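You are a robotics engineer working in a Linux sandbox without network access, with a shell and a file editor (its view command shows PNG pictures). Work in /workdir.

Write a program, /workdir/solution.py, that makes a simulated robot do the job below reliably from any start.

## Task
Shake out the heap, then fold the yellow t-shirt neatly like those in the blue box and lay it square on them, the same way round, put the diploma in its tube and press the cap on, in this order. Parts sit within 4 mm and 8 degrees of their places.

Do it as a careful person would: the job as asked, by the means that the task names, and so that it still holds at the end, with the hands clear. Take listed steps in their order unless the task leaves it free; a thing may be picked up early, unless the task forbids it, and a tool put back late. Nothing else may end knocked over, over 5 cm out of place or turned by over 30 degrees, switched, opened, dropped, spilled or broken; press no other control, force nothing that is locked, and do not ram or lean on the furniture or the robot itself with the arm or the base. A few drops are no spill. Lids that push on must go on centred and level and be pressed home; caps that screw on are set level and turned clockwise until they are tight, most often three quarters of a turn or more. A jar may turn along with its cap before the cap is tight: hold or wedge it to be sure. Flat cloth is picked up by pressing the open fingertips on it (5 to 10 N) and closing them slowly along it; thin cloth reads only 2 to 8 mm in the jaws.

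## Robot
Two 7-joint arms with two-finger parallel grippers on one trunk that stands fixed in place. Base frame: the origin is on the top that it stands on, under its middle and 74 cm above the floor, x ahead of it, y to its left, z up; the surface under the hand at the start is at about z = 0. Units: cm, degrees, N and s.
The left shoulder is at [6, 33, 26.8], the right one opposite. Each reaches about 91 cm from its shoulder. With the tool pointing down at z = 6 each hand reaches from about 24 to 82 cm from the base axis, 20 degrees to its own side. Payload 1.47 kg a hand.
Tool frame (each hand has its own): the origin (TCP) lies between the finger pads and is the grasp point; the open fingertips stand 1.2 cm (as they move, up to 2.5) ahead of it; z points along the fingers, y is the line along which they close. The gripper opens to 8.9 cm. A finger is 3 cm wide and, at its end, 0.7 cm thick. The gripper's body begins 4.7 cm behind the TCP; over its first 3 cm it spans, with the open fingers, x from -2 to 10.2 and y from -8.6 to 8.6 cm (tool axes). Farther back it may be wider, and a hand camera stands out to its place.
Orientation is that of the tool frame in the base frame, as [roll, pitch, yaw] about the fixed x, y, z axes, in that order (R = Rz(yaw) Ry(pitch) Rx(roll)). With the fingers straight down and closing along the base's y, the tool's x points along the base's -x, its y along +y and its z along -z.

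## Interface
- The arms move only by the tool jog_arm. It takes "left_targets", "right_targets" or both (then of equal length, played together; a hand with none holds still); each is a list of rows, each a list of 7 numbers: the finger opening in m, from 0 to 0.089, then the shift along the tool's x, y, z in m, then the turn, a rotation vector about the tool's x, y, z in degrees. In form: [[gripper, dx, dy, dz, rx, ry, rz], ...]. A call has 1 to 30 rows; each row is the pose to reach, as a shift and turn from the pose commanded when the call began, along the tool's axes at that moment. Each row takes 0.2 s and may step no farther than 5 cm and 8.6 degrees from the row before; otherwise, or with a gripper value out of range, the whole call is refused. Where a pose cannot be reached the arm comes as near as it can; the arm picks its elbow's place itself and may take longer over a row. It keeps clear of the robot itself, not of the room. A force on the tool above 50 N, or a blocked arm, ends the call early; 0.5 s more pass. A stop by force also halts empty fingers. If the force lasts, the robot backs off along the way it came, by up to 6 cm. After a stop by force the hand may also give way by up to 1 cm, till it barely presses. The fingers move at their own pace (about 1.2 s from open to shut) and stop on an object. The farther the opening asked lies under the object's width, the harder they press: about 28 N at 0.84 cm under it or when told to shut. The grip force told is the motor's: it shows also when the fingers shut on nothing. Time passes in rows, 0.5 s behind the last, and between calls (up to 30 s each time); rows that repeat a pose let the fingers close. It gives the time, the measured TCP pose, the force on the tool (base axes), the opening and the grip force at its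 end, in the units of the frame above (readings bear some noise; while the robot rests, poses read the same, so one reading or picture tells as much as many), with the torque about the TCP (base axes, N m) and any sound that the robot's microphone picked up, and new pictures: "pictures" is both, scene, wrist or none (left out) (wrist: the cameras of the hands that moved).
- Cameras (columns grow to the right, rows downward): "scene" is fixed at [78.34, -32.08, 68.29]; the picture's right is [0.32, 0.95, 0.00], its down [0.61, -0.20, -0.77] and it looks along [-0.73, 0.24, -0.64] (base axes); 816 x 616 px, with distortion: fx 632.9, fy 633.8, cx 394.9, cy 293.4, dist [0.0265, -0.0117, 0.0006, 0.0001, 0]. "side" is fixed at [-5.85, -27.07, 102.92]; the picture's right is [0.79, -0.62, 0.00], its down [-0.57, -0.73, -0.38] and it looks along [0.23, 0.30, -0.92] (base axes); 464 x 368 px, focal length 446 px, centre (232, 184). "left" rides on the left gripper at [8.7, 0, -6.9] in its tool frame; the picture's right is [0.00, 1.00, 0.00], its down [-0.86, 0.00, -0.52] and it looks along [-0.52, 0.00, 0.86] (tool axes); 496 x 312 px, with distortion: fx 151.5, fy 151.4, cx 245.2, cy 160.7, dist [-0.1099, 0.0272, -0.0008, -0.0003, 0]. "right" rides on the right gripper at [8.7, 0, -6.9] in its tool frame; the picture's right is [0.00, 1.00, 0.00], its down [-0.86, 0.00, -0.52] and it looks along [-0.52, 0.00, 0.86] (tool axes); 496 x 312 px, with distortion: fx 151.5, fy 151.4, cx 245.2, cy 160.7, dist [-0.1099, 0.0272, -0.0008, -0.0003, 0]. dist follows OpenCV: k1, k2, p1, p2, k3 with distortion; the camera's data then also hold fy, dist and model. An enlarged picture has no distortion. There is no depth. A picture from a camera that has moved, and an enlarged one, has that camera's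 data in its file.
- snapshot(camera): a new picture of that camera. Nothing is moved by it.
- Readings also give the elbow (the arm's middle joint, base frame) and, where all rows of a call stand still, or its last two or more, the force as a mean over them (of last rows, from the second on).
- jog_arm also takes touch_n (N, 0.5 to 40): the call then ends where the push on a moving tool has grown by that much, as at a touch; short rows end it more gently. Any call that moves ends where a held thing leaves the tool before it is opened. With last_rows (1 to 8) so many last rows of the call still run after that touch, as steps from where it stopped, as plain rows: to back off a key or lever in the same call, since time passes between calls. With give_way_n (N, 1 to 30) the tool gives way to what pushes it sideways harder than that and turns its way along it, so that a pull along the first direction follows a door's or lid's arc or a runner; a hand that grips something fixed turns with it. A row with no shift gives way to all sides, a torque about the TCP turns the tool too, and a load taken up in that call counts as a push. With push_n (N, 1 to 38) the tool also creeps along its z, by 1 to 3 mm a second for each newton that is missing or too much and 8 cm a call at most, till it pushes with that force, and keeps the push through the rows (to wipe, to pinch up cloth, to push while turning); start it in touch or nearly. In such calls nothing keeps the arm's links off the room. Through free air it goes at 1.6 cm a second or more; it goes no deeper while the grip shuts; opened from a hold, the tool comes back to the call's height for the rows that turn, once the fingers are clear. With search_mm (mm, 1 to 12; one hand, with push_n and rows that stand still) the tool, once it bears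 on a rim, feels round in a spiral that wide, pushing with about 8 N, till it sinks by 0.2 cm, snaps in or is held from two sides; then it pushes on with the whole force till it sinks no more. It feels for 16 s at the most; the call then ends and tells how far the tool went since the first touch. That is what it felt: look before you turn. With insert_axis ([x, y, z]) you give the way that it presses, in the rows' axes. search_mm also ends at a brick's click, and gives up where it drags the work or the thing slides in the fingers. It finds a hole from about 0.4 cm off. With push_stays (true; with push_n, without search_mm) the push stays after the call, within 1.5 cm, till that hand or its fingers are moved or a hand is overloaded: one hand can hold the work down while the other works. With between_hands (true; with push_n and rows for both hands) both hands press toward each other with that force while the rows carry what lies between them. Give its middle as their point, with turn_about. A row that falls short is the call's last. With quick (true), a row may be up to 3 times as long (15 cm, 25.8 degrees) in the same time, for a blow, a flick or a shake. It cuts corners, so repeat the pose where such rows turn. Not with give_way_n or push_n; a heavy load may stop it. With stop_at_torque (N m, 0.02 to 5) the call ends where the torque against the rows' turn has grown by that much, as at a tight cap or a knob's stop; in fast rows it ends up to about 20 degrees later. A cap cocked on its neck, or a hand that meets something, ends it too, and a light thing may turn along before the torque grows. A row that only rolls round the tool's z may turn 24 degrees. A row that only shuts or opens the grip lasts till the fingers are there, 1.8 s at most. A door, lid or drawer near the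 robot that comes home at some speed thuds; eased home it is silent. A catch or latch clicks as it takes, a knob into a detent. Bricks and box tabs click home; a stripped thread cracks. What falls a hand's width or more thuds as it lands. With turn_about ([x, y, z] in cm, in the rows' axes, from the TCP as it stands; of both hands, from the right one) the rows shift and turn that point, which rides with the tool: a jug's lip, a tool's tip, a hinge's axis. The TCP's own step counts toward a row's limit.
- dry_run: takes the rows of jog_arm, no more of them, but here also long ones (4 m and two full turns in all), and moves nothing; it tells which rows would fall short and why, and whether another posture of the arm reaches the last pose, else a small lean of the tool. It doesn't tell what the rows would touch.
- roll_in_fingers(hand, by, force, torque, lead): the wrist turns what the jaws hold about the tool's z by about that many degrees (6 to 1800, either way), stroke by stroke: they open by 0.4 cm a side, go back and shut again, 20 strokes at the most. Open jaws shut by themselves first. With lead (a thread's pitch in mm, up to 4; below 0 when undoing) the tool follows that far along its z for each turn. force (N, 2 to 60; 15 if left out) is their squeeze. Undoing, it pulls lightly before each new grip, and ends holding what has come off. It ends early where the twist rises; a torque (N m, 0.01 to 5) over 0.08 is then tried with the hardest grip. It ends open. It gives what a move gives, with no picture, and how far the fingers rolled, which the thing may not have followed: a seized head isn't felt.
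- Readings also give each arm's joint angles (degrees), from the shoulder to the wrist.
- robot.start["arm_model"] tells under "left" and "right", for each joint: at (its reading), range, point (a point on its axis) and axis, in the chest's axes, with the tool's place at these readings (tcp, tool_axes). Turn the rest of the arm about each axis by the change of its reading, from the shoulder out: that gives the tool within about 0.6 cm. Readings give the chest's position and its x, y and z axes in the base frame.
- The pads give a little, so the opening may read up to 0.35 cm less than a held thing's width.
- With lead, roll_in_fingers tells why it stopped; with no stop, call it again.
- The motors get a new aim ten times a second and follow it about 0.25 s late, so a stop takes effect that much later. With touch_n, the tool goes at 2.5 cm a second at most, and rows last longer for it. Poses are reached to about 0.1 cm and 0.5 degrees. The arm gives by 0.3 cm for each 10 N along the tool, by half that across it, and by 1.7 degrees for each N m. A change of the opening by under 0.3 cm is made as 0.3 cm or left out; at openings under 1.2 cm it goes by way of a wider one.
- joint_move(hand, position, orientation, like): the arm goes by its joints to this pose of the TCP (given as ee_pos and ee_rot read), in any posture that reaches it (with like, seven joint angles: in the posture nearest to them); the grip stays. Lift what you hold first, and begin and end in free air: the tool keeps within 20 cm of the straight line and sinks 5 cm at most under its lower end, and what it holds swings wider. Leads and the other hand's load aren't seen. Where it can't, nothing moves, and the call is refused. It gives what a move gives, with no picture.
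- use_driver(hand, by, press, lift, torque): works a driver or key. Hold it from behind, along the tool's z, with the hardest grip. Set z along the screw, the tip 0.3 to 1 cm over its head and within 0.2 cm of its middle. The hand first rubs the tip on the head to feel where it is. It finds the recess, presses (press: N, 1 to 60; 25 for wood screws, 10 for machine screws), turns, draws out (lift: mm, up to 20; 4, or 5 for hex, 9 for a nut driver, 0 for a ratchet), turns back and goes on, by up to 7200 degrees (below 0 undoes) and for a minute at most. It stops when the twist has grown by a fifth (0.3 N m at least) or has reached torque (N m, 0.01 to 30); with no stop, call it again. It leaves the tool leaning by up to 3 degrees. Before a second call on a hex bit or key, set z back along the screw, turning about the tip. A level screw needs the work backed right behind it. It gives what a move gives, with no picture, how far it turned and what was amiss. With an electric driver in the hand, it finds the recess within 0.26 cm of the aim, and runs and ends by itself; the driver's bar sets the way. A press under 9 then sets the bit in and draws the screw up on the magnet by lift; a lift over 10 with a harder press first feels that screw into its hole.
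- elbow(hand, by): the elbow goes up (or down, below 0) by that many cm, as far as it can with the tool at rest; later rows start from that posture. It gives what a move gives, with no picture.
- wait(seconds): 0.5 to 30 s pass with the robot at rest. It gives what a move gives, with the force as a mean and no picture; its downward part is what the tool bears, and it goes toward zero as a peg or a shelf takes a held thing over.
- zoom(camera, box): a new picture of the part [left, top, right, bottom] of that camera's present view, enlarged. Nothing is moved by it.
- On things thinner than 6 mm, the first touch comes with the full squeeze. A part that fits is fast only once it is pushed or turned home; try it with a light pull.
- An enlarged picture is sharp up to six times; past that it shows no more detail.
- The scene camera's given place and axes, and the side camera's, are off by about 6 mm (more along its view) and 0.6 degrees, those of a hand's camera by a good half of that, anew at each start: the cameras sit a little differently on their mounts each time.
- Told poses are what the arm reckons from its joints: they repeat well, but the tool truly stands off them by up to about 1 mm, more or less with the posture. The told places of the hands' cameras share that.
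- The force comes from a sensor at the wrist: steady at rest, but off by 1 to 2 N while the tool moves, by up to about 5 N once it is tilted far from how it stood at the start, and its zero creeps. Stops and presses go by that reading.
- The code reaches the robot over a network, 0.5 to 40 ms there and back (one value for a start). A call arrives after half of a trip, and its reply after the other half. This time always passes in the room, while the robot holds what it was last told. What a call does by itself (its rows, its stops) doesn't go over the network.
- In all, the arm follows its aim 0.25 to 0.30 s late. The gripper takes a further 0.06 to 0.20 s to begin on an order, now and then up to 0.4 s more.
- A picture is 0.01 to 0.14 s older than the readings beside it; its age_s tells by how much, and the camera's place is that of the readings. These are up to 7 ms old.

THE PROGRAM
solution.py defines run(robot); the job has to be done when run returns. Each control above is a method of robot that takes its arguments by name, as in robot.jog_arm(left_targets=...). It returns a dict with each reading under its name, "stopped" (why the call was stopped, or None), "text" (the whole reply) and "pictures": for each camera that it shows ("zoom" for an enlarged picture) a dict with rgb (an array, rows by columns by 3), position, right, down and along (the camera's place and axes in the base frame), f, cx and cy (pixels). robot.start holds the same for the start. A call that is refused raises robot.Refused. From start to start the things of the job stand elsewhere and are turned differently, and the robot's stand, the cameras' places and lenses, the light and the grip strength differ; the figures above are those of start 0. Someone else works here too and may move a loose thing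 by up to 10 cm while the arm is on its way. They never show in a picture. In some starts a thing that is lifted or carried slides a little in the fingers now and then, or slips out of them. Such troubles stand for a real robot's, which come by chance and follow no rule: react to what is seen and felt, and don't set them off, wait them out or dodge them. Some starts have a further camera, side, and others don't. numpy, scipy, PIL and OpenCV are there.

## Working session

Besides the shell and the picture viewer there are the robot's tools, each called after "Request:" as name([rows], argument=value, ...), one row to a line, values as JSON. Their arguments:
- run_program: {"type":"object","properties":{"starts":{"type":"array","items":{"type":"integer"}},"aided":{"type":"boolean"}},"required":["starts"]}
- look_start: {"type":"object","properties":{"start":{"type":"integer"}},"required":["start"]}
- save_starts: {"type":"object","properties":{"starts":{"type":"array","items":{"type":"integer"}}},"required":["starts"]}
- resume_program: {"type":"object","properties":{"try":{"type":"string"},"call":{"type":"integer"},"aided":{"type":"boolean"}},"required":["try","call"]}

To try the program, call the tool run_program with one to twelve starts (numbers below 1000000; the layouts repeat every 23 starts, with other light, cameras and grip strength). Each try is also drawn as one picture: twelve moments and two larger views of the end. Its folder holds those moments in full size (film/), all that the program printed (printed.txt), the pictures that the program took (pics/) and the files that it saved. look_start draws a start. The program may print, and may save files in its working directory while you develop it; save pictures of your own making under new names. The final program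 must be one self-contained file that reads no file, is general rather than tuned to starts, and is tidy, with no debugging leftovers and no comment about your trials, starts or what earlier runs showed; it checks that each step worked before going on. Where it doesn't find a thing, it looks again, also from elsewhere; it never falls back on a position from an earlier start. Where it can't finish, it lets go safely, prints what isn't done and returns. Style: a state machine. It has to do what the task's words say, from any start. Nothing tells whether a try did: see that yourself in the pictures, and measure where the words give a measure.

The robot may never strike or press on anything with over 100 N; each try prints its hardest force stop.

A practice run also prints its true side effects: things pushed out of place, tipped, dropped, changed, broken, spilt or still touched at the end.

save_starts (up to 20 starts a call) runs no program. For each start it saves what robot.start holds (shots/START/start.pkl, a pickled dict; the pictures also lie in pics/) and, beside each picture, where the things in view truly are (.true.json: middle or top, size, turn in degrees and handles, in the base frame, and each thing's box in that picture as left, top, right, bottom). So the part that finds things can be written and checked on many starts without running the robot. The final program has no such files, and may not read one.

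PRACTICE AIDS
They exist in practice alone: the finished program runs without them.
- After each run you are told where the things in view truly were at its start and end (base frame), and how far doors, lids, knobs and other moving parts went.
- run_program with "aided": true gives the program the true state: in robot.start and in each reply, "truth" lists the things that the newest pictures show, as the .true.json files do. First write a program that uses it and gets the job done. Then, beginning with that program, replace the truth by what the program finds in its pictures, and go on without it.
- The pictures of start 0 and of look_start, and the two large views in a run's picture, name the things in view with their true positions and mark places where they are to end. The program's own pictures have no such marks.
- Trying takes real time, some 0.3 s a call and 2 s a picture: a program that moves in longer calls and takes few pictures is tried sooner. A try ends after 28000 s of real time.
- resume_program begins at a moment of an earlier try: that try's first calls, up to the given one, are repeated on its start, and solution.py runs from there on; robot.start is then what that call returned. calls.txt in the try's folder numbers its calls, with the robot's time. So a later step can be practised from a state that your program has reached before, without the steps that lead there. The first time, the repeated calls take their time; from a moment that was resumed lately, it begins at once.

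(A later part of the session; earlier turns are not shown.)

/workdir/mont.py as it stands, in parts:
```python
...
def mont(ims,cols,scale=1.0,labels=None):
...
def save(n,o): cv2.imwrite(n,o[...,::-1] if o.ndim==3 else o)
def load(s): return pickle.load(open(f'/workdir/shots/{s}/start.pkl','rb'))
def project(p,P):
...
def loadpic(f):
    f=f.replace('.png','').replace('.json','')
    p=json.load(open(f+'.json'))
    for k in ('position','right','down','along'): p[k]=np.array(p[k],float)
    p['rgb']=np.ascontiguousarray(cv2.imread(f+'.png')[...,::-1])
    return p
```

View /workdir/v/m0.png

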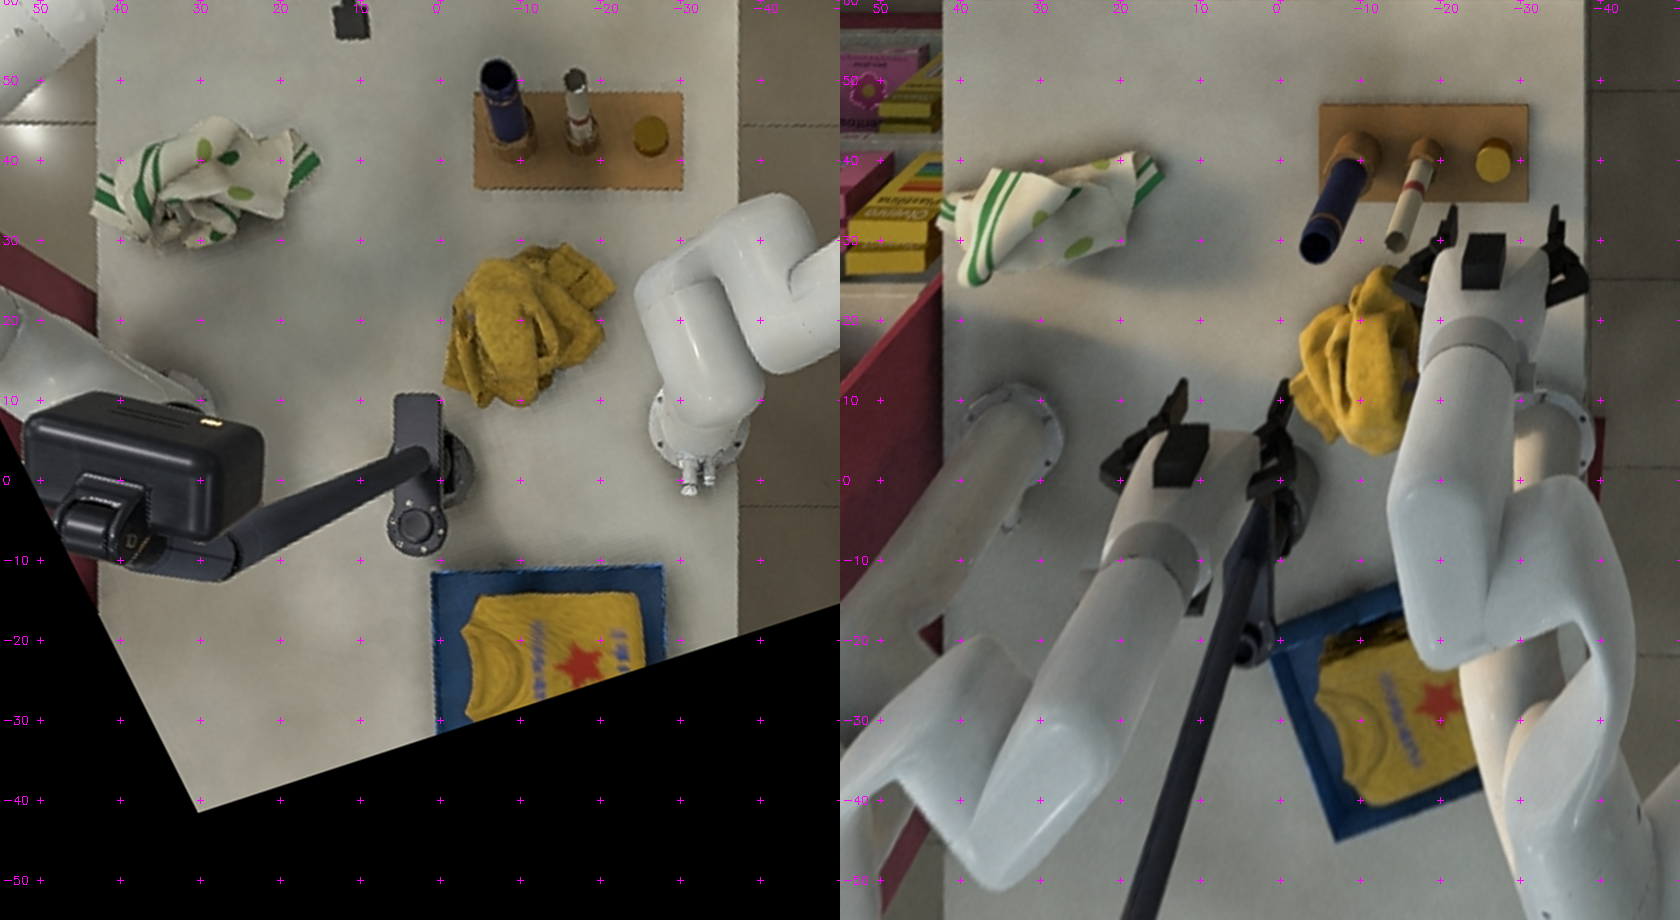

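View /workdir/runs/003_start9/pics/000_scene.png

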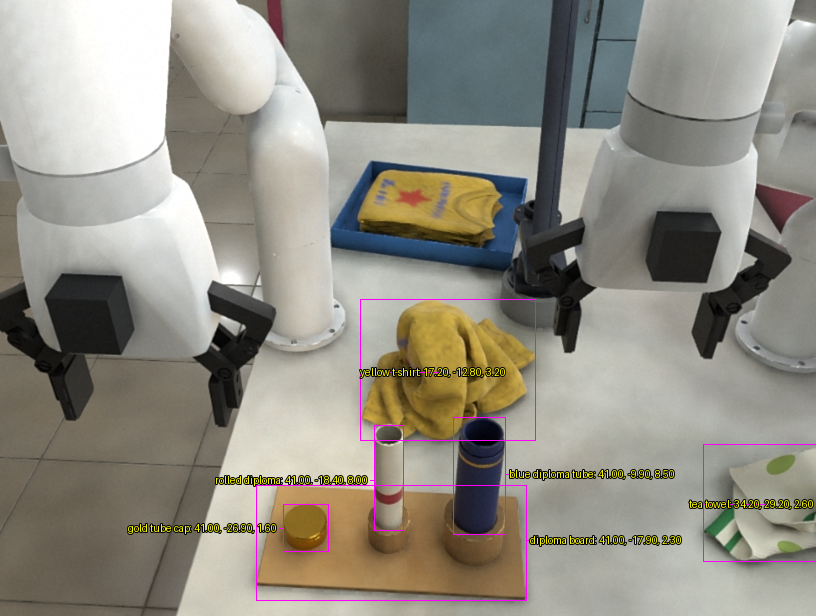

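```bash
cd /workdir && mkdir -p src && cat > src/lib0.py <<'E'
import time, pickle
import numpy as np, cv2
from scipy.spatial.transform import Rotation as Rot, Slerp
OPEN=8.9
def down(yaw=0.0, lean=0.0, side=0.0):
    """tool down; yaw about base z; lean about tool y; side about tool x"""
    R0=np.diag([-1.0,1.0,-1.0])
    return Rot.from_euler('z',yaw,degrees=True).as_matrix()@R0@Rot.from_euler('y',lean,degrees=True).as_matrix()@Rot.from_euler('x',side,degrees=True).as_matrix()
class Rig:
    def __init__(s,robot):
        s.r=robot;s.last=robot.start;s.t0=time.time()
        s.grip={h:(robot.start[h+'_width'] if robot.start[h+'_grasp_force']<3 else 0.0) for h in('left','right')}
        s.n=0
    def pos(s,h): return np.array(s.last[h+'_ee_pos'],float)
    def rot(s,h): return Rot.from_euler('xyz',s.last[h+'_ee_rot'],degrees=True).as_matrix()
    def note(s,tag,hands=('left','right')):
        l=s.last
        print(f"[{l['clock']:.1f}|{time.time()-s.t0:.0f}] {tag}",*[f"{h[0]}:{l[h+'_ee_pos']} {l[h+'_ee_rot']} F{l[h+'_force']} w{l[h+'_width']} g{l[h+'_grasp_force']} q{[round(q) for q in l[h+'_joint angles']]}" for h in hands],l['stopped'] or '',flush=True)
    def play(s,tracks,tag='',**kw):
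        """tracks: hand -> list of (pos,R,grip)"""
        n=len(next(iter(tracks.values())))
        for i in range(0,n,30):
            a={}
            for h,t in tracks.items():
                p0,R0=s.pos(h),s.rot(h)
                a[h+'_targets']=[[float(np.clip(g/100,0,0.089)),*(R0.T@(np.array(p)-p0)/100).tolist(),*Rot.from_matrix(R0.T@R).as_rotvec(degrees=True).tolist()] for p,R,g in t[i:i+30]]
                s.grip[h]=t[min(i+29,n-1)][2]
            s.last=s.r.jog_arm(**a,**kw)
            if s.last['stopped']: break
        s.note(tag,list(tracks))
        return s.last
    def go(s,tag='',step=4.0,turn=8.0,hold=0,rows=None,left=None,right=None,**kw):
        goals={h:g for h,g in(('left',left),('right',right)) if g is not None}
        n=1;sp={}
        for h,g in goals.items():
            p0,R0=s.pos(h),s.rot(h)
            p1=p0 if g[0] is None else np.array(g[0],float)
            R1=R0 if len(g)<2 or g[1] is None else g[1]
            g1=s.grip[h] if len(g)<3 or g[2] is None else g[2]
            rv=Rot.from_matrix(R0.T@R1).as_rotvec()
            n=max(n,int(np.ceil(np.linalg.norm(p1-p0)/step)),int(np.ceil(np.degrees(np.linalg.norm(rv))/turn)))
            sp[h]=(p0,R0,p1,rv,g1)
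        n=max(n,rows or 1)
        tr={h:[(p0+(p1-p0)*min(1,k/n),R0@Rot.from_rotvec(rv*min(1,k/n)).as_matrix(),g1) for k in range(1,n+1+hold)] for h,(p0,R0,p1,rv,g1) in sp.items()}
        return s.play(tr,tag,**kw)
    def jm(s,h,p,R,like=None):
        kw={} if like is None else dict(like=list(like))
        try: s.last=s.r.joint_move(hand=h,position=[float(v) for v in p],orientation=Rot.from_matrix(R).as_euler('xyz',degrees=True).tolist(),**kw)
        except s.r.Refused as e: print('refused',e);return False
        s.note('jm',[h]);return True
    def snap(s,c): return s.r.snapshot(camera=c)['pictures'][c]
    def zoom(s,c,box): return s.r.zoom(camera=c,box=[int(v) for v in box])['pictures']['zoom']
E
cat > src/e1.py <<'E'
def run(robot):
    g=Rig(robot)
    g.go('look',left=([24,-8,34],down(-50,31)),right=([30,-45,36],))
    print(g.last['text'])
    g.snap('left')
    z=robot.zoom(camera='left',box=[150,80,350,240]);print(z['text'],{k:(v if k!='rgb' else v.shape) for k,v in z['pictures']['zoom'].items()},z.keys())
    g.note('pics')
    g.go('above',left=([16,-10,16],down(-50),5))
    g.go('in',left=([16,-10,7],),step=2)
    g.go('shut',left=(None,None,0),pictures='both')
    g.go('lift',left=([18,-6,35],),step=3,pictures='scene')
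    g.go('lift',left=([24,4,58],),step=3,pictures='both')
    print(g.last.get('truth'))
    g.snap('side')
    g.jm('right',[-20,-30,30],down(170))
    g.go('box',right=([-27,-12,25],down(150,31)),pictures='both')
    g.zoom('right',[120,60,370,260])
    g.note('end')
E
cat src/lib0.py src/e1.py > solution.py
```

```text
(no output)
```

Request:
run_program(starts=[4], aided=true)

```text
start 4: the program ran to its end; ended at 22 s after 12 calls; force stops 0; side effects: leavers tee is still touched; picture: runs/004_start4/film.png
truly, at the start (base frame, cm): yellow t-shirt middle [17.8, -11.0, 3.2], its own corners (two of the hem, then the upper outer ends) [[9.9, -11.5, 0.2], [17.1, -10.6, 0.1], [22.7, -20.8, 0.1], [12.3, -3.3, 0.1]], the middle of its top edge [26.2, -13.2, 0.5], 20% lying open; rolled diploma middle [41.0, -18.4, 8.0], turned 0.0 degrees; gold tube cap middle [41.0, -26.9, 1.6], turned 0.0 degrees; blue diploma tube middle [41.0, -9.9, 8.5], turned 0.0 degrees; diploma board middle [41.0, -17.9, 2.3], turned 0.0 degrees
truly, at the end (base frame, cm): yellow t-shirt middle [24.1, 3.4, 46.4], its own corners (two of the hem, then the upper outer ends) [[19.6, -0.4, 40.6], [23.2, 2.3, 44.9], [28.6, 0.7, 32.2], [18.0, 7.5, 32.8]], the middle of its top edge [26.1, 5.5, 38.9], 12% lying open; rolled diploma middle [41.0, -18.4, 8.0], turned 0.0 degrees; gold tube cap middle [41.0, -26.9, 1.6], turned 0.0 degrees; folded yellow t-shirt middle [-23.0, -14.8, 3.5], turned 22.0 degrees; folded yellow t-shirt middle [-23.3, -14.2, 1.4], turned 21.0 degrees; blue shirt box middle [-23.3, -14.6, 1.8], turned 22.0 degrees
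a turn about the tool's z of: [10.0, -360.0]
right joints allow a turn about the tool's z of: [360.0, -60.0]
chest position: [-0.02, 0.01, 26.81]
chest axes: [[1.0, 0.0, 0.0], [0.0, 1.0, 0.0], [0.0, 0.0, 1.0]]
1.80 times; it has an f, cx and cy of its own {'position': array([21.66, -5.15, 44.37]), 'right': array([0.7652, 0.6438, 0.002 ]), 'down': array([ 6.438e-01, -7.652e-01,  5.000e-04]), 'along': array([ 1.9e-03,  9.0e-04, -1.0e+00]), 'f': 272.2, 'cx': 237.6, 'cy': 156.8, 'age_s': 0.021, 'rgb': (312, 496, 3)} dict_keys(['stopped', 'text', '1.80 times; it has an f, cx and cy of its own', 'truth', 'pictures'])
[3.0|5] pics l:[23.99, -8.03, 33.98] [179.9, -31.1, 130.1] F[-0.1, 0.0, 0.2] w8.87 g0.0 q[53, 23, 13, 68, 4, 119, -162] r:[30.09, -45.0, 36.03] [180.0, 0.2, 179.9] F[0.1, 0.1, 0.1] w8.87 g0.0 q[70, -77, -36, 124, -43, 122, -145] 
[4.6|7] above l:[16.08, -10.0, 16.14] [-180.0, -0.1, 130.1] F[0.5, 0.1, 0.3] w5.0 g0.0 q[57, 0, 20, 129, 0, 51, -153] 
[6.2|14] in l:[15.97, -10.05, 6.96] [-179.9, 0.0, 130.1] F[0.1, 0.1, 0.8] w5.0 g0.4 q[57, 10, 20, 134, -6, 36, -149] 
[8.7|42] shut l:[15.96, -9.97, 6.98] [-179.9, 0.0, 130.1] F[0.2, 0.3, 0.5] w0.48 g21.2 q[57, 10, 20, 134, -6, 36, -149] 
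[11.3|62] lift l:[18.0, -5.99, 34.89] [-179.9, -0.1, 130.1] F[0.2, -0.4, -0.5] w0.48 g20.6 q[57, -14, 14, 111, 4, 82, -160] 
[14.5|82] lift l:[23.9, 4.05, 58.06] [-179.9, 0.0, 130.1] F[0.0, 0.1, -0.7] w0.48 g21.2 q[52, -4, 6, 58, 1, 126, -172] 
[{'name': 'yellow t-shirt', 'centre': [24.1, 3.5, 46.5], 'corners': [[29.6, -5.0, 47.2], [29.4, 6.6, 51.9], [21.2, 11.3, 36.3], [18.9, -2.7, 43.6]], 'top_z': 58.4, 'own_corners': [[19.6, -0.3, 40.6], [23.2, 2.4, 44.9], [28.5, 0.6, 32.3], [18.4, 7.6, 32.8]], 'lies_open': 0.12, 'neck': [26.1, 5.5, 38.9]}, {'name': 'rolled diploma', 'centre': [41.0, -18.4, 8.0], 'size': [2.7, 2.7, 14.8], 'yaw': 0.0, 'tilt': 0, 'foot_top_z': [0.6, 15.4]}, {'name': 'gold tube cap', 'centre': [41.0, -26.9, 1.6], 'size': [4.4, 4.4, 1.9], 'yaw': 0.0, 'tilt': 0, 'foot_top_z': [0.6, 2.5]}]
[20.6|114] jm r:[-19.97, -29.97, 30.0] [179.9, -0.1, -9.7] F[0.1, 0.0, 0.3] w8.87 g0.1 q[91, -76, 40, 136, 42, 110, 129] 
[22.4|129] box r:[-26.88, -11.94, 25.01] [179.8, -31.1, -30.2] F[0.3, 0.2, 0.0] w8.87 g0.0 q[32, -52, 86, 97, 33, 114, 141] 
[22.4|130] end l:[23.91, 3.92, 58.01] [-179.9, 0.0, 130.1] F[-0.2, 0.2, -0.6] w0.48 g21.0 q[52, -4, 6, 58, 1, 126, -172] r:[-26.88, -11.94, 25.01] [179.8, -31.1, -30.2] F[0.3, 0.2, 0.0] w8.87 g0.0 q[32, -52, 86, 97, 33, 114, 141]
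```

```bash
cd /workdir; ls runs/004_start4 runs/004_start4/*/; cat runs/004_start4/calls.txt; head -30 runs/004_start4/printed.txt
```

```text
runs/004_start4:
calls.txt
film
film.png
pics
printed.txt
solution.py

runs/004_start4/film/:
00_0s.png
01_6s.png
02_6s.png
03_9s.png
04_11s.png
05_11s.png
06_15s.png
07_15s.png
08_21s.png
09_22s.png
10_22s.png
11_22s.png

runs/004_start4/pics/:
000_left.json
000_left.png
000_right.json
000_right.png
000_scene.json
000_scene.png
000_side.json
000_side.png
002_left.json
002_left.png
003_zoom.json
003_zoom.png
007_left.json
007_left.png
007_scene.json
007_scene.png
008_scene.json
008_scene.png
009_left.json
009_left.png
009_scene.json
009_scene.png
010_side.json
010_side.png
013_right.json
013_right.png
013_scene.json
013_scene.png
014_zoom.json
014_zoom.png
1 3.0 s jog_arm
2 3.0 s snapshot
3 3.0 s zoom
4 4.6 s jog_arm
5 6.2 s jog_arm
6 8.7 s jog_arm
7 11.3 s jog_arm
8 14.5 s jog_arm
9 14.6 s snapshot
10 20.6 s joint_move
11 22.4 s jog_arm
12 22.4 s zoom
[3.0|2] look l:[23.99, -8.03, 33.98] [179.9, -31.1, 130.1] F[-0.1, 0.0, 0.2] w8.87 g0.0 q[53, 23, 13, 68, 4, 119, -162] r:[30.09, -45.0, 36.03] [180.0, 0.2, 179.9] F[0.1, 0.1, 0.1] w8.87 g0.0 q[70, -77, -36, 124, -43, 122, -145] 
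clock: 3.0
left_ee_pos: [23.99, -8.03, 33.98]
left_ee_rot: [179.9, -31.1, 130.1]
left_force: [-0.1, 0.0, 0.2]
left_torque: [0.02, -0.03, -0.01]
left_width: 8.87
left_grasp_force: 0.0
left_joint angles: [52.8, 23.3, 13.3, 68.2, 3.6, 119.0, -162.5]
left_elbow: [14.9, 19.29, 51.71]
right_ee_pos: [30.09, -45.0, 36.03]
right_ee_rot: [180.0, 0.2, 179.9]
right_force: [0.1, 0.1, 0.1]
right_torque: [-0.01, 0.02, 0.0]
right_width: 8.87
right_grasp_force: 0.0
right_joint angles: [70.5, -77.1, -35.7, 123.6, -42.6, 122.3, -144.7]
right_elbow: [-0.3, -60.11, 37.51]
left joints allow a turn about the tool's z of: [10.0, -360.0]
right joints allow a turn about the tool's z of: [360.0, -60.0]
chest position: [-0.02, 0.01, 26.81]
chest axes: [[1.0, 0.0, 0.0], [0.0, 1.0, 0.0], [0.0, 0.0, 1.0]]
1.80 times; it has an f, cx and cy of its own {'position': array([21.66, -5.15, 44.37]), 'right': array([0.7652, 0.6438, 0.002 ]), 'down': array([ 6.438e-01, -7.652e-01,  5.000e-04]), 'along': array([ 1.9e-03,  9.0e-04, -1.0e+00]), 'f': 272.2, 'cx': 237.6, 'cy': 156.8, 'age_s': 0.021, 'rgb': (312, 496, 3)} dict_keys(['stopped', 'text', '1.80 times; it has an f, cx and cy of its own', 'truth', 'pictures'])
[3.0|5] pics l:[23.99, -8.03, 33.98] [179.9, -31.1, 130.1] F[-0.1, 0.0, 0.2] w8.87 g0.0 q[53, 23, 13, 68, 4, 119, -162] r:[30.09, -45.0, 36.03] [180.0, 0.2, 179.9] F[0.1, 0.1, 0.1] w8.87 g0.0 q[70, -77, -36, 124, -43, 122, -145] 
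[4.6|7] above l:[16.08, -10.0, 16.14] [-180.0, -0.1, 130.1] F[0.5, 0.1, 0.3] w5.0 g0.0 q[57, 0, 20, 129, 0, 51, -153] 
[6.2|14] in l:[15.97, -10.05, 6.96] [-179.9, 0.0, 130.1] F[0.1, 0.1, 0.8] w5.0 g0.4 q[57, 10, 20, 134, -6, 36, -149] 
[8.7|42] shut l:[15.96, -9.97, 6.98] [-179.9, 0.0, 130.1] F[0.2, 0.3, 0.5] w0.48 g21.2 q[57, 10, 20, 134, -6, 36, -149] 
[11.3|62] lift l:[18.0, -5.99, 34.89] [-179.9, -0.1, 130.1] F[0.2, -0.4, -0.5] w0.48 g20.6 q[57, -14, 14, 111, 4, 82, -160] 
[14.5|82] lift l:[23.9, 4.05, 58.06] [-179.9, 0.0, 130.1] F[0.0, 0.1, -0.7] w0.48 g21.2 q[52, -4, 6, 58, 1, 126, -172] 
[{'name': 'yellow t-shirt', 'centre': [24.1, 3.5, 46.5], 'corners': [[29.6, -5.0, 47.2], [29.4, 6.6, 51.9], [21.2, 11.3, 36.3], [18.9, -2.7, 43.6]], 'top_z': 58.4, 'own_corners': [[19.6, -0.3, 40.6], [23.2, 2.4, 44.9], [28.5, 0.6, 32.3], [18.4, 7.6, 32.8]], 'lies_open': 0.12, 'neck': [26.1, 5.5, 38.9]}, {'name': 'rolled diploma', 'centre': [41.0, -18.4, 8.0], 'size': [2.7, 2.7, 14.8], 'yaw': 0.0, 'tilt': 0, 'foot_top_z': [0.6, 15.4]}, {'name': 'gold tube cap', 'centre': [41.0, -26.9, 1.6], 'size': [4.4, 4.4, 1.9], 'yaw': 0.0, 'tilt': 0, 'foot_top_z': [0.6, 2.5]}]
```

View /workdir/runs/004_start4/film.png

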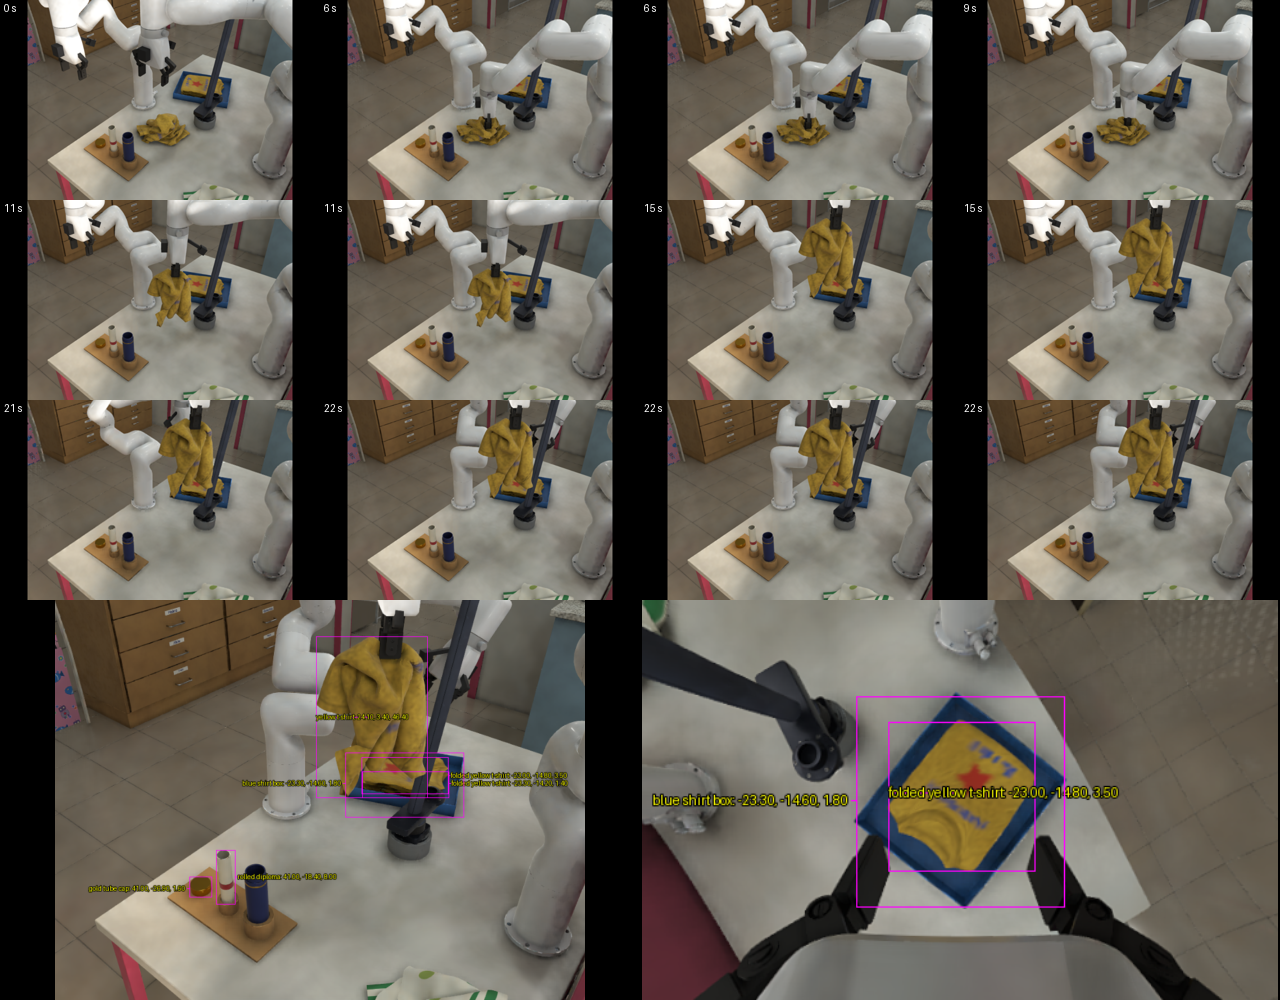

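```bash
cd /workdir && python3 -c "
from mont import *
d='runs/004_start4/pics/'
n=['002_left','003_zoom','007_left','009_left','013_right','014_zoom']
save('v/m0.png',mont([loadpic(d+k)['rgb'] for k in n],3,1.25,n))
"
```

```text
(no output)
```

View /workdir/v/m0.png

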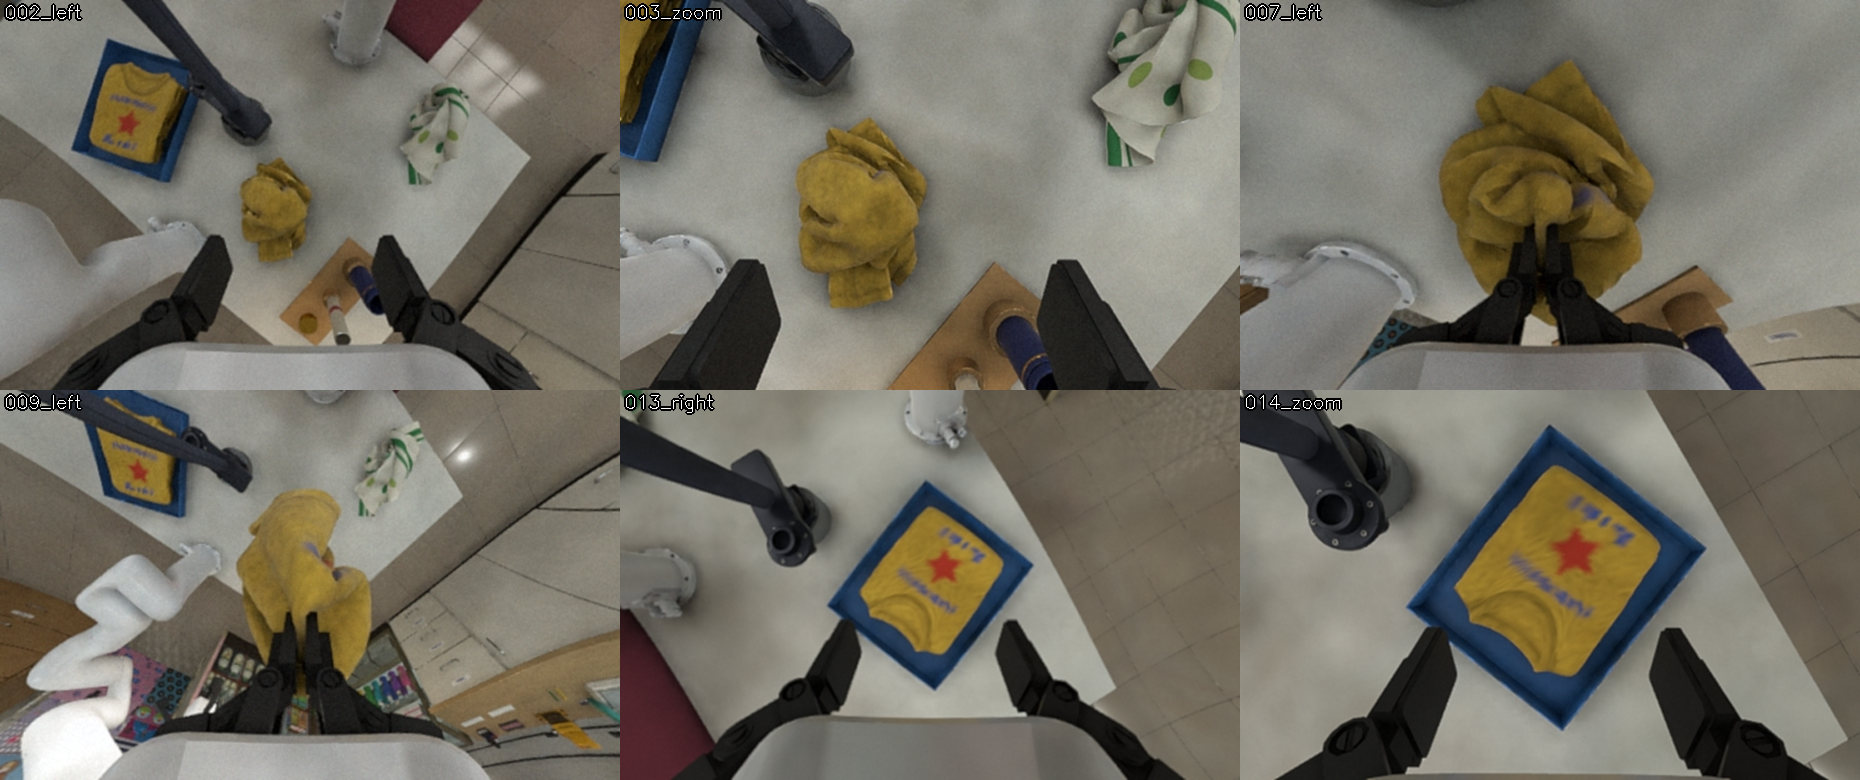

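View /workdir/runs/004_start4/pics/009_scene.png

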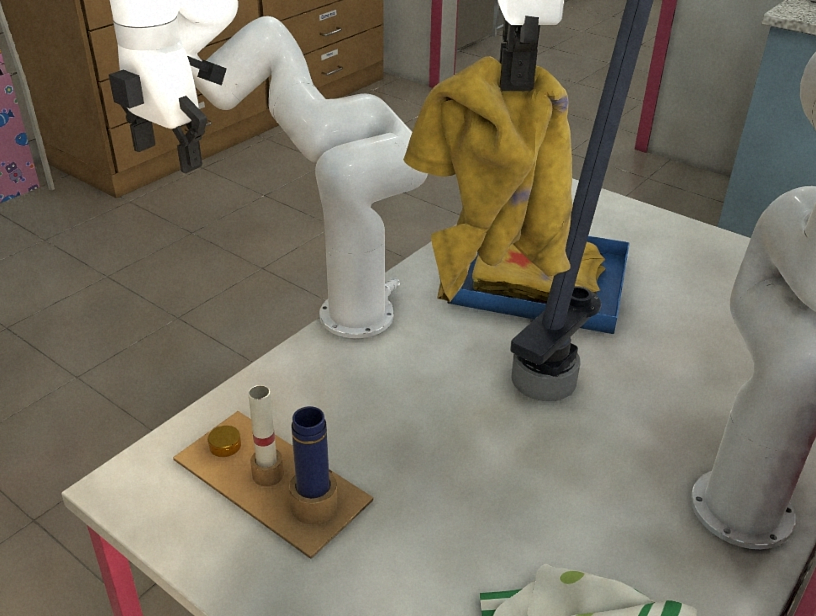

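```bash
cd /workdir && cat > carve.py <<'E'
from mont import *
xs=np.arange(-30,20,1.);ys=np.arange(-20,20.1,1.);zs=np.arange(1,100,1.)
P=np.stack(np.meshgrid(xs,ys,zs,indexing='ij'),-1).reshape(-1,3)
hit=np.zeros(len(P));seen=np.zeros(len(P))
xs2=np.arange(-60,50,1.);ys2=np.arange(38,50.1,1.);zs2=np.arange(1,60,1.)
Q=np.stack(np.meshgrid(xs2,ys2,zs2,indexing='ij'),-1).reshape(-1,3)
h2=np.zeros(len(Q));s2=np.zeros(len(Q))
for s in range(40):
    for c in('scene','side'):
        p=load(s)['pictures'][c];im=cv2.GaussianBlur(p['rgb'],(3,3),0).astype(int)
        m=(im.max(2)<85)&(im[...,2]>=im[...,0]-4)
        pk=(im[...,0]>1.6*im[...,1])&(im[...,2]>im[...,1])
        for PP,mm,hh,ss in((P,m,hit,seen),(Q,pk,h2,s2)):
            uv=np.round(project(p,PP)).clip(-1e5,1e5).astype(int)
            ok=(uv[:,0]>=0)&(uv[:,1]>=0)&(uv[:,0]<m.shape[1])&(uv[:,1]<m.shape[0])&((PP-p['position'])@p['along']>0.6*np.linalg.norm(PP-p['position'],axis=1))
            ss[ok]+=1;hh[ok]+=mm[uv[ok,1],uv[ok,0]]
k=(seen>=4)&(hit>=0.72*seen)
for z in range(1,100,3):
    a=P[k&(P[:,2]==z)]
    if len(a): print(z,a[:,0].min(),a[:,0].max(),a[:,1].min(),a[:,1].max(),len(a))
k=(s2>=8)&(h2>=0.55*s2)
for z in range(1,60,3):
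    a=Q[k&(Q[:,2]==z)]
    if len(a): print('pink',z,a[:,0].min(),a[:,0].max(),a[:,1].min(),a[:,1].max(),len(a))
E
python3 carve.py; python3 -c "
from mont import *
save('v/m0.png',mont([load(2)['pictures']['scene']['rgb'],load(21)['pictures']['scene']['rgb']],2))
"
```

```text
1 -9.0 3.0 -3.0 4.0 63
4 -9.0 4.0 -4.0 4.0 83
7 -10.0 6.0 -4.0 4.0 101
10 -11.0 6.0 -3.0 3.0 98
13 -10.0 6.0 -4.0 2.0 80
16 -8.0 3.0 -3.0 2.0 40
19 -5.0 0.0 -2.0 1.0 15
22 -5.0 -2.0 -2.0 1.0 12
25 -6.0 -2.0 -1.0 1.0 11
28 -6.0 -3.0 -1.0 1.0 10
31 -7.0 -4.0 -1.0 1.0 10
34 -8.0 -5.0 -1.0 1.0 10
37 -8.0 -6.0 -1.0 1.0 9
40 -9.0 -6.0 -1.0 1.0 10
43 -10.0 -8.0 -1.0 1.0 8
46 -10.0 -8.0 -1.0 1.0 7
49 -11.0 -9.0 -1.0 1.0 7
52 -12.0 -10.0 -1.0 1.0 5
55 -13.0 -11.0 -1.0 1.0 8
58 -22.0 -11.0 -1.0 19.0 11
61 -21.0 -12.0 -1.0 17.0 10
64 -15.0 -13.0 -1.0 3.0 11
67 -16.0 -13.0 -1.0 5.0 16
70 -17.0 -12.0 -2.0 6.0 26
73 -17.0 -11.0 -2.0 4.0 28
76 -17.0 -9.0 -3.0 4.0 40
79 -17.0 -9.0 -5.0 3.0 53
82 -17.0 -9.0 -6.0 4.0 65
85 -16.0 -10.0 -6.0 3.0 53
88 -28.0 -12.0 -9.0 4.0 32
91 -16.0 -12.0 -4.0 5.0 16
94 -18.0 -13.0 -10.0 4.0 6
97 -18.0 -16.0 -11.0 -10.0 3
pink 1 -22.0 22.0 43.0 50.0 51
pink 4 -21.0 22.0 41.0 50.0 59
pink 7 -20.0 22.0 39.0 50.0 61
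pink 10 -17.0 22.0 38.0 50.0 73
pink 13 -12.0 22.0 38.0 50.0 62
pink 16 -10.0 22.0 38.0 50.0 71
pink 19 -6.0 22.0 38.0 50.0 80
pink 22 -7.0 21.0 38.0 50.0 90
pink 25 -9.0 20.0 38.0 50.0 109
pink 28 -50.0 21.0 38.0 50.0 114
pink 31 -4.0 19.0 38.0 46.0 38
pink 34 -3.0 17.0 38.0 38.0 3
```

View /workdir/v/m0.png

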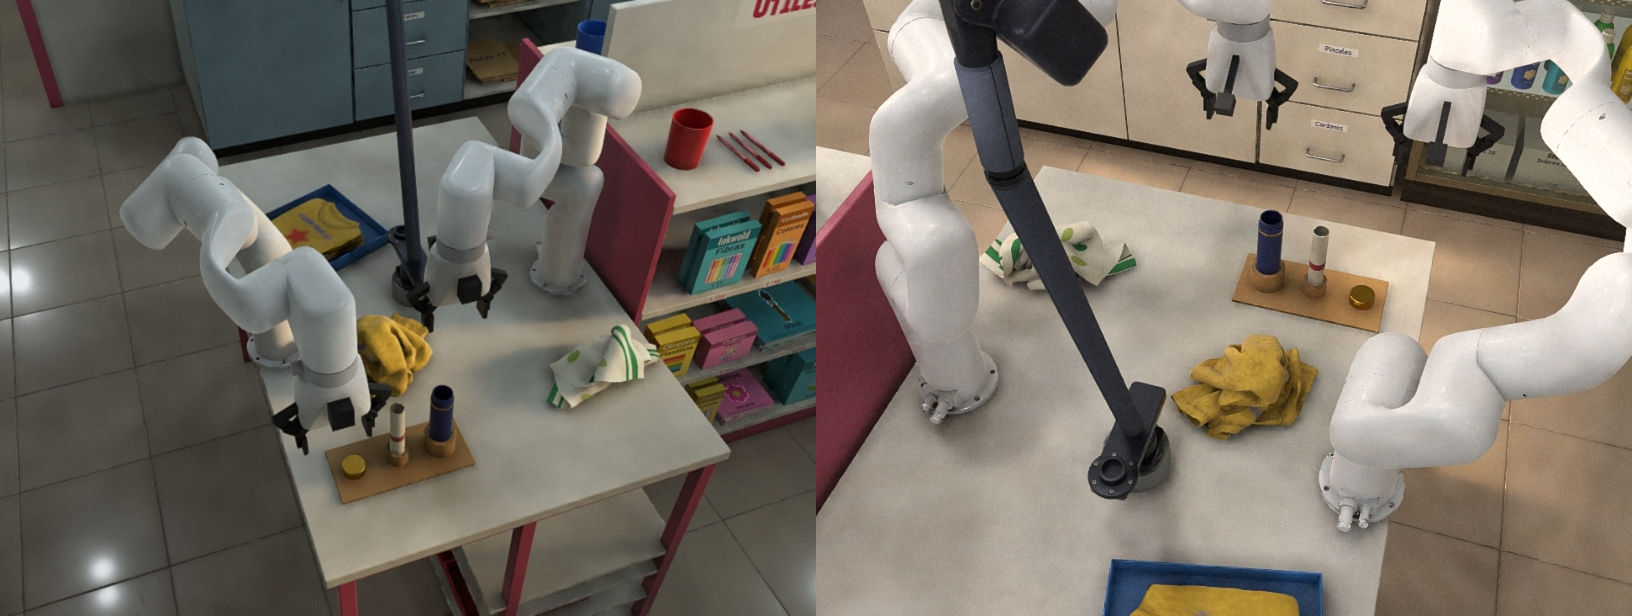

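```bash
cd /workdir && python3 - <<'E'
from mont import *
ids={round(float(load(s)['pictures']['scene']['position'][0]),2):s for s in range(40)}
open('src/ids.py','w').write(f"IDS={ids}\ndef which(robot): return IDS.get(round(float(robot.start['pictures']['scene']['position'][0]),2))\n")
E
cat >> src/lib0.py <<'E'
def ori(az,pitch=0.0,roll=0.0):
    """tool x toward azimuth az when down; pitch swings the fingers toward az; roll about tool x"""
    R0=np.diag([1.0,-1.0,-1.0])
    return Rot.from_euler('z',az,degrees=True).as_matrix()@R0@Rot.from_euler('y',pitch,degrees=True).as_matrix()@Rot.from_euler('x',roll,degrees=True).as_matrix()
def shirt(g,cam='scene'):
    r=g.r.snapshot(camera=cam)
    for t in r.get('truth',[]):
        if t['name']=='yellow t-shirt':
            print('   truth',t['own_corners'],'neck',t['neck'],'open',t['lies_open'],'top',t['top_z'],flush=True);return t
E
cat > src/e2.py <<'E'
def run(robot):
    g=Rig(robot);k=which(robot)
    t=shirt(g)
    c=np.array(t['centre'])
    g.go('away',right=([35,-36,40],ori(-90)),left=([25,-5,35],ori(180)))
    g.go('away',right=([38,-30,45],ori(0)))
    g.go('away',right=([38,-28,40],ori(80,100)))
    p={0:[16,-10,8],4:[16,-10,8],5:[16,-10,8],7:[24,-17.5,1.5]}[k]
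    g.go('above',left=([p[0],p[1],18],ori(150),4))
    g.go('in',left=(p,),step=2)
    g.go('shut',left=(None,None,0),pictures='wrist')
    g.go('lift',left=([20,-6,48],),step=4.5)
    top=np.array([35,8,66 if k==7 else 58.])
    g.go('lift',left=(top,ori(180)),step=4.5)
    shirt(g,'right')
    R=ori(180)
    for j in range(2):
        if k in(0,7): seq=[[0,0,-14],[0,0,0]]*3
        if k==4: seq=[[0,7,0],[0,-7,0]]*3+[[0,0,0]]
        if k==5: seq=[[0,7,0],[0,7,0],[0,-7,0],[0,-7,0]]*2+[[0,0,0]]
        g.play({'left':[(top+np.array(d),R,0) for d in seq]},'shake',quick=True)
        shirt(g,'right')
    robot.wait(seconds=1)
    shirt(g,'right');g.note('end')
E
cat src/lib0.py src/ids.py src/e2.py > solution.py
```

```text
(no output)
```

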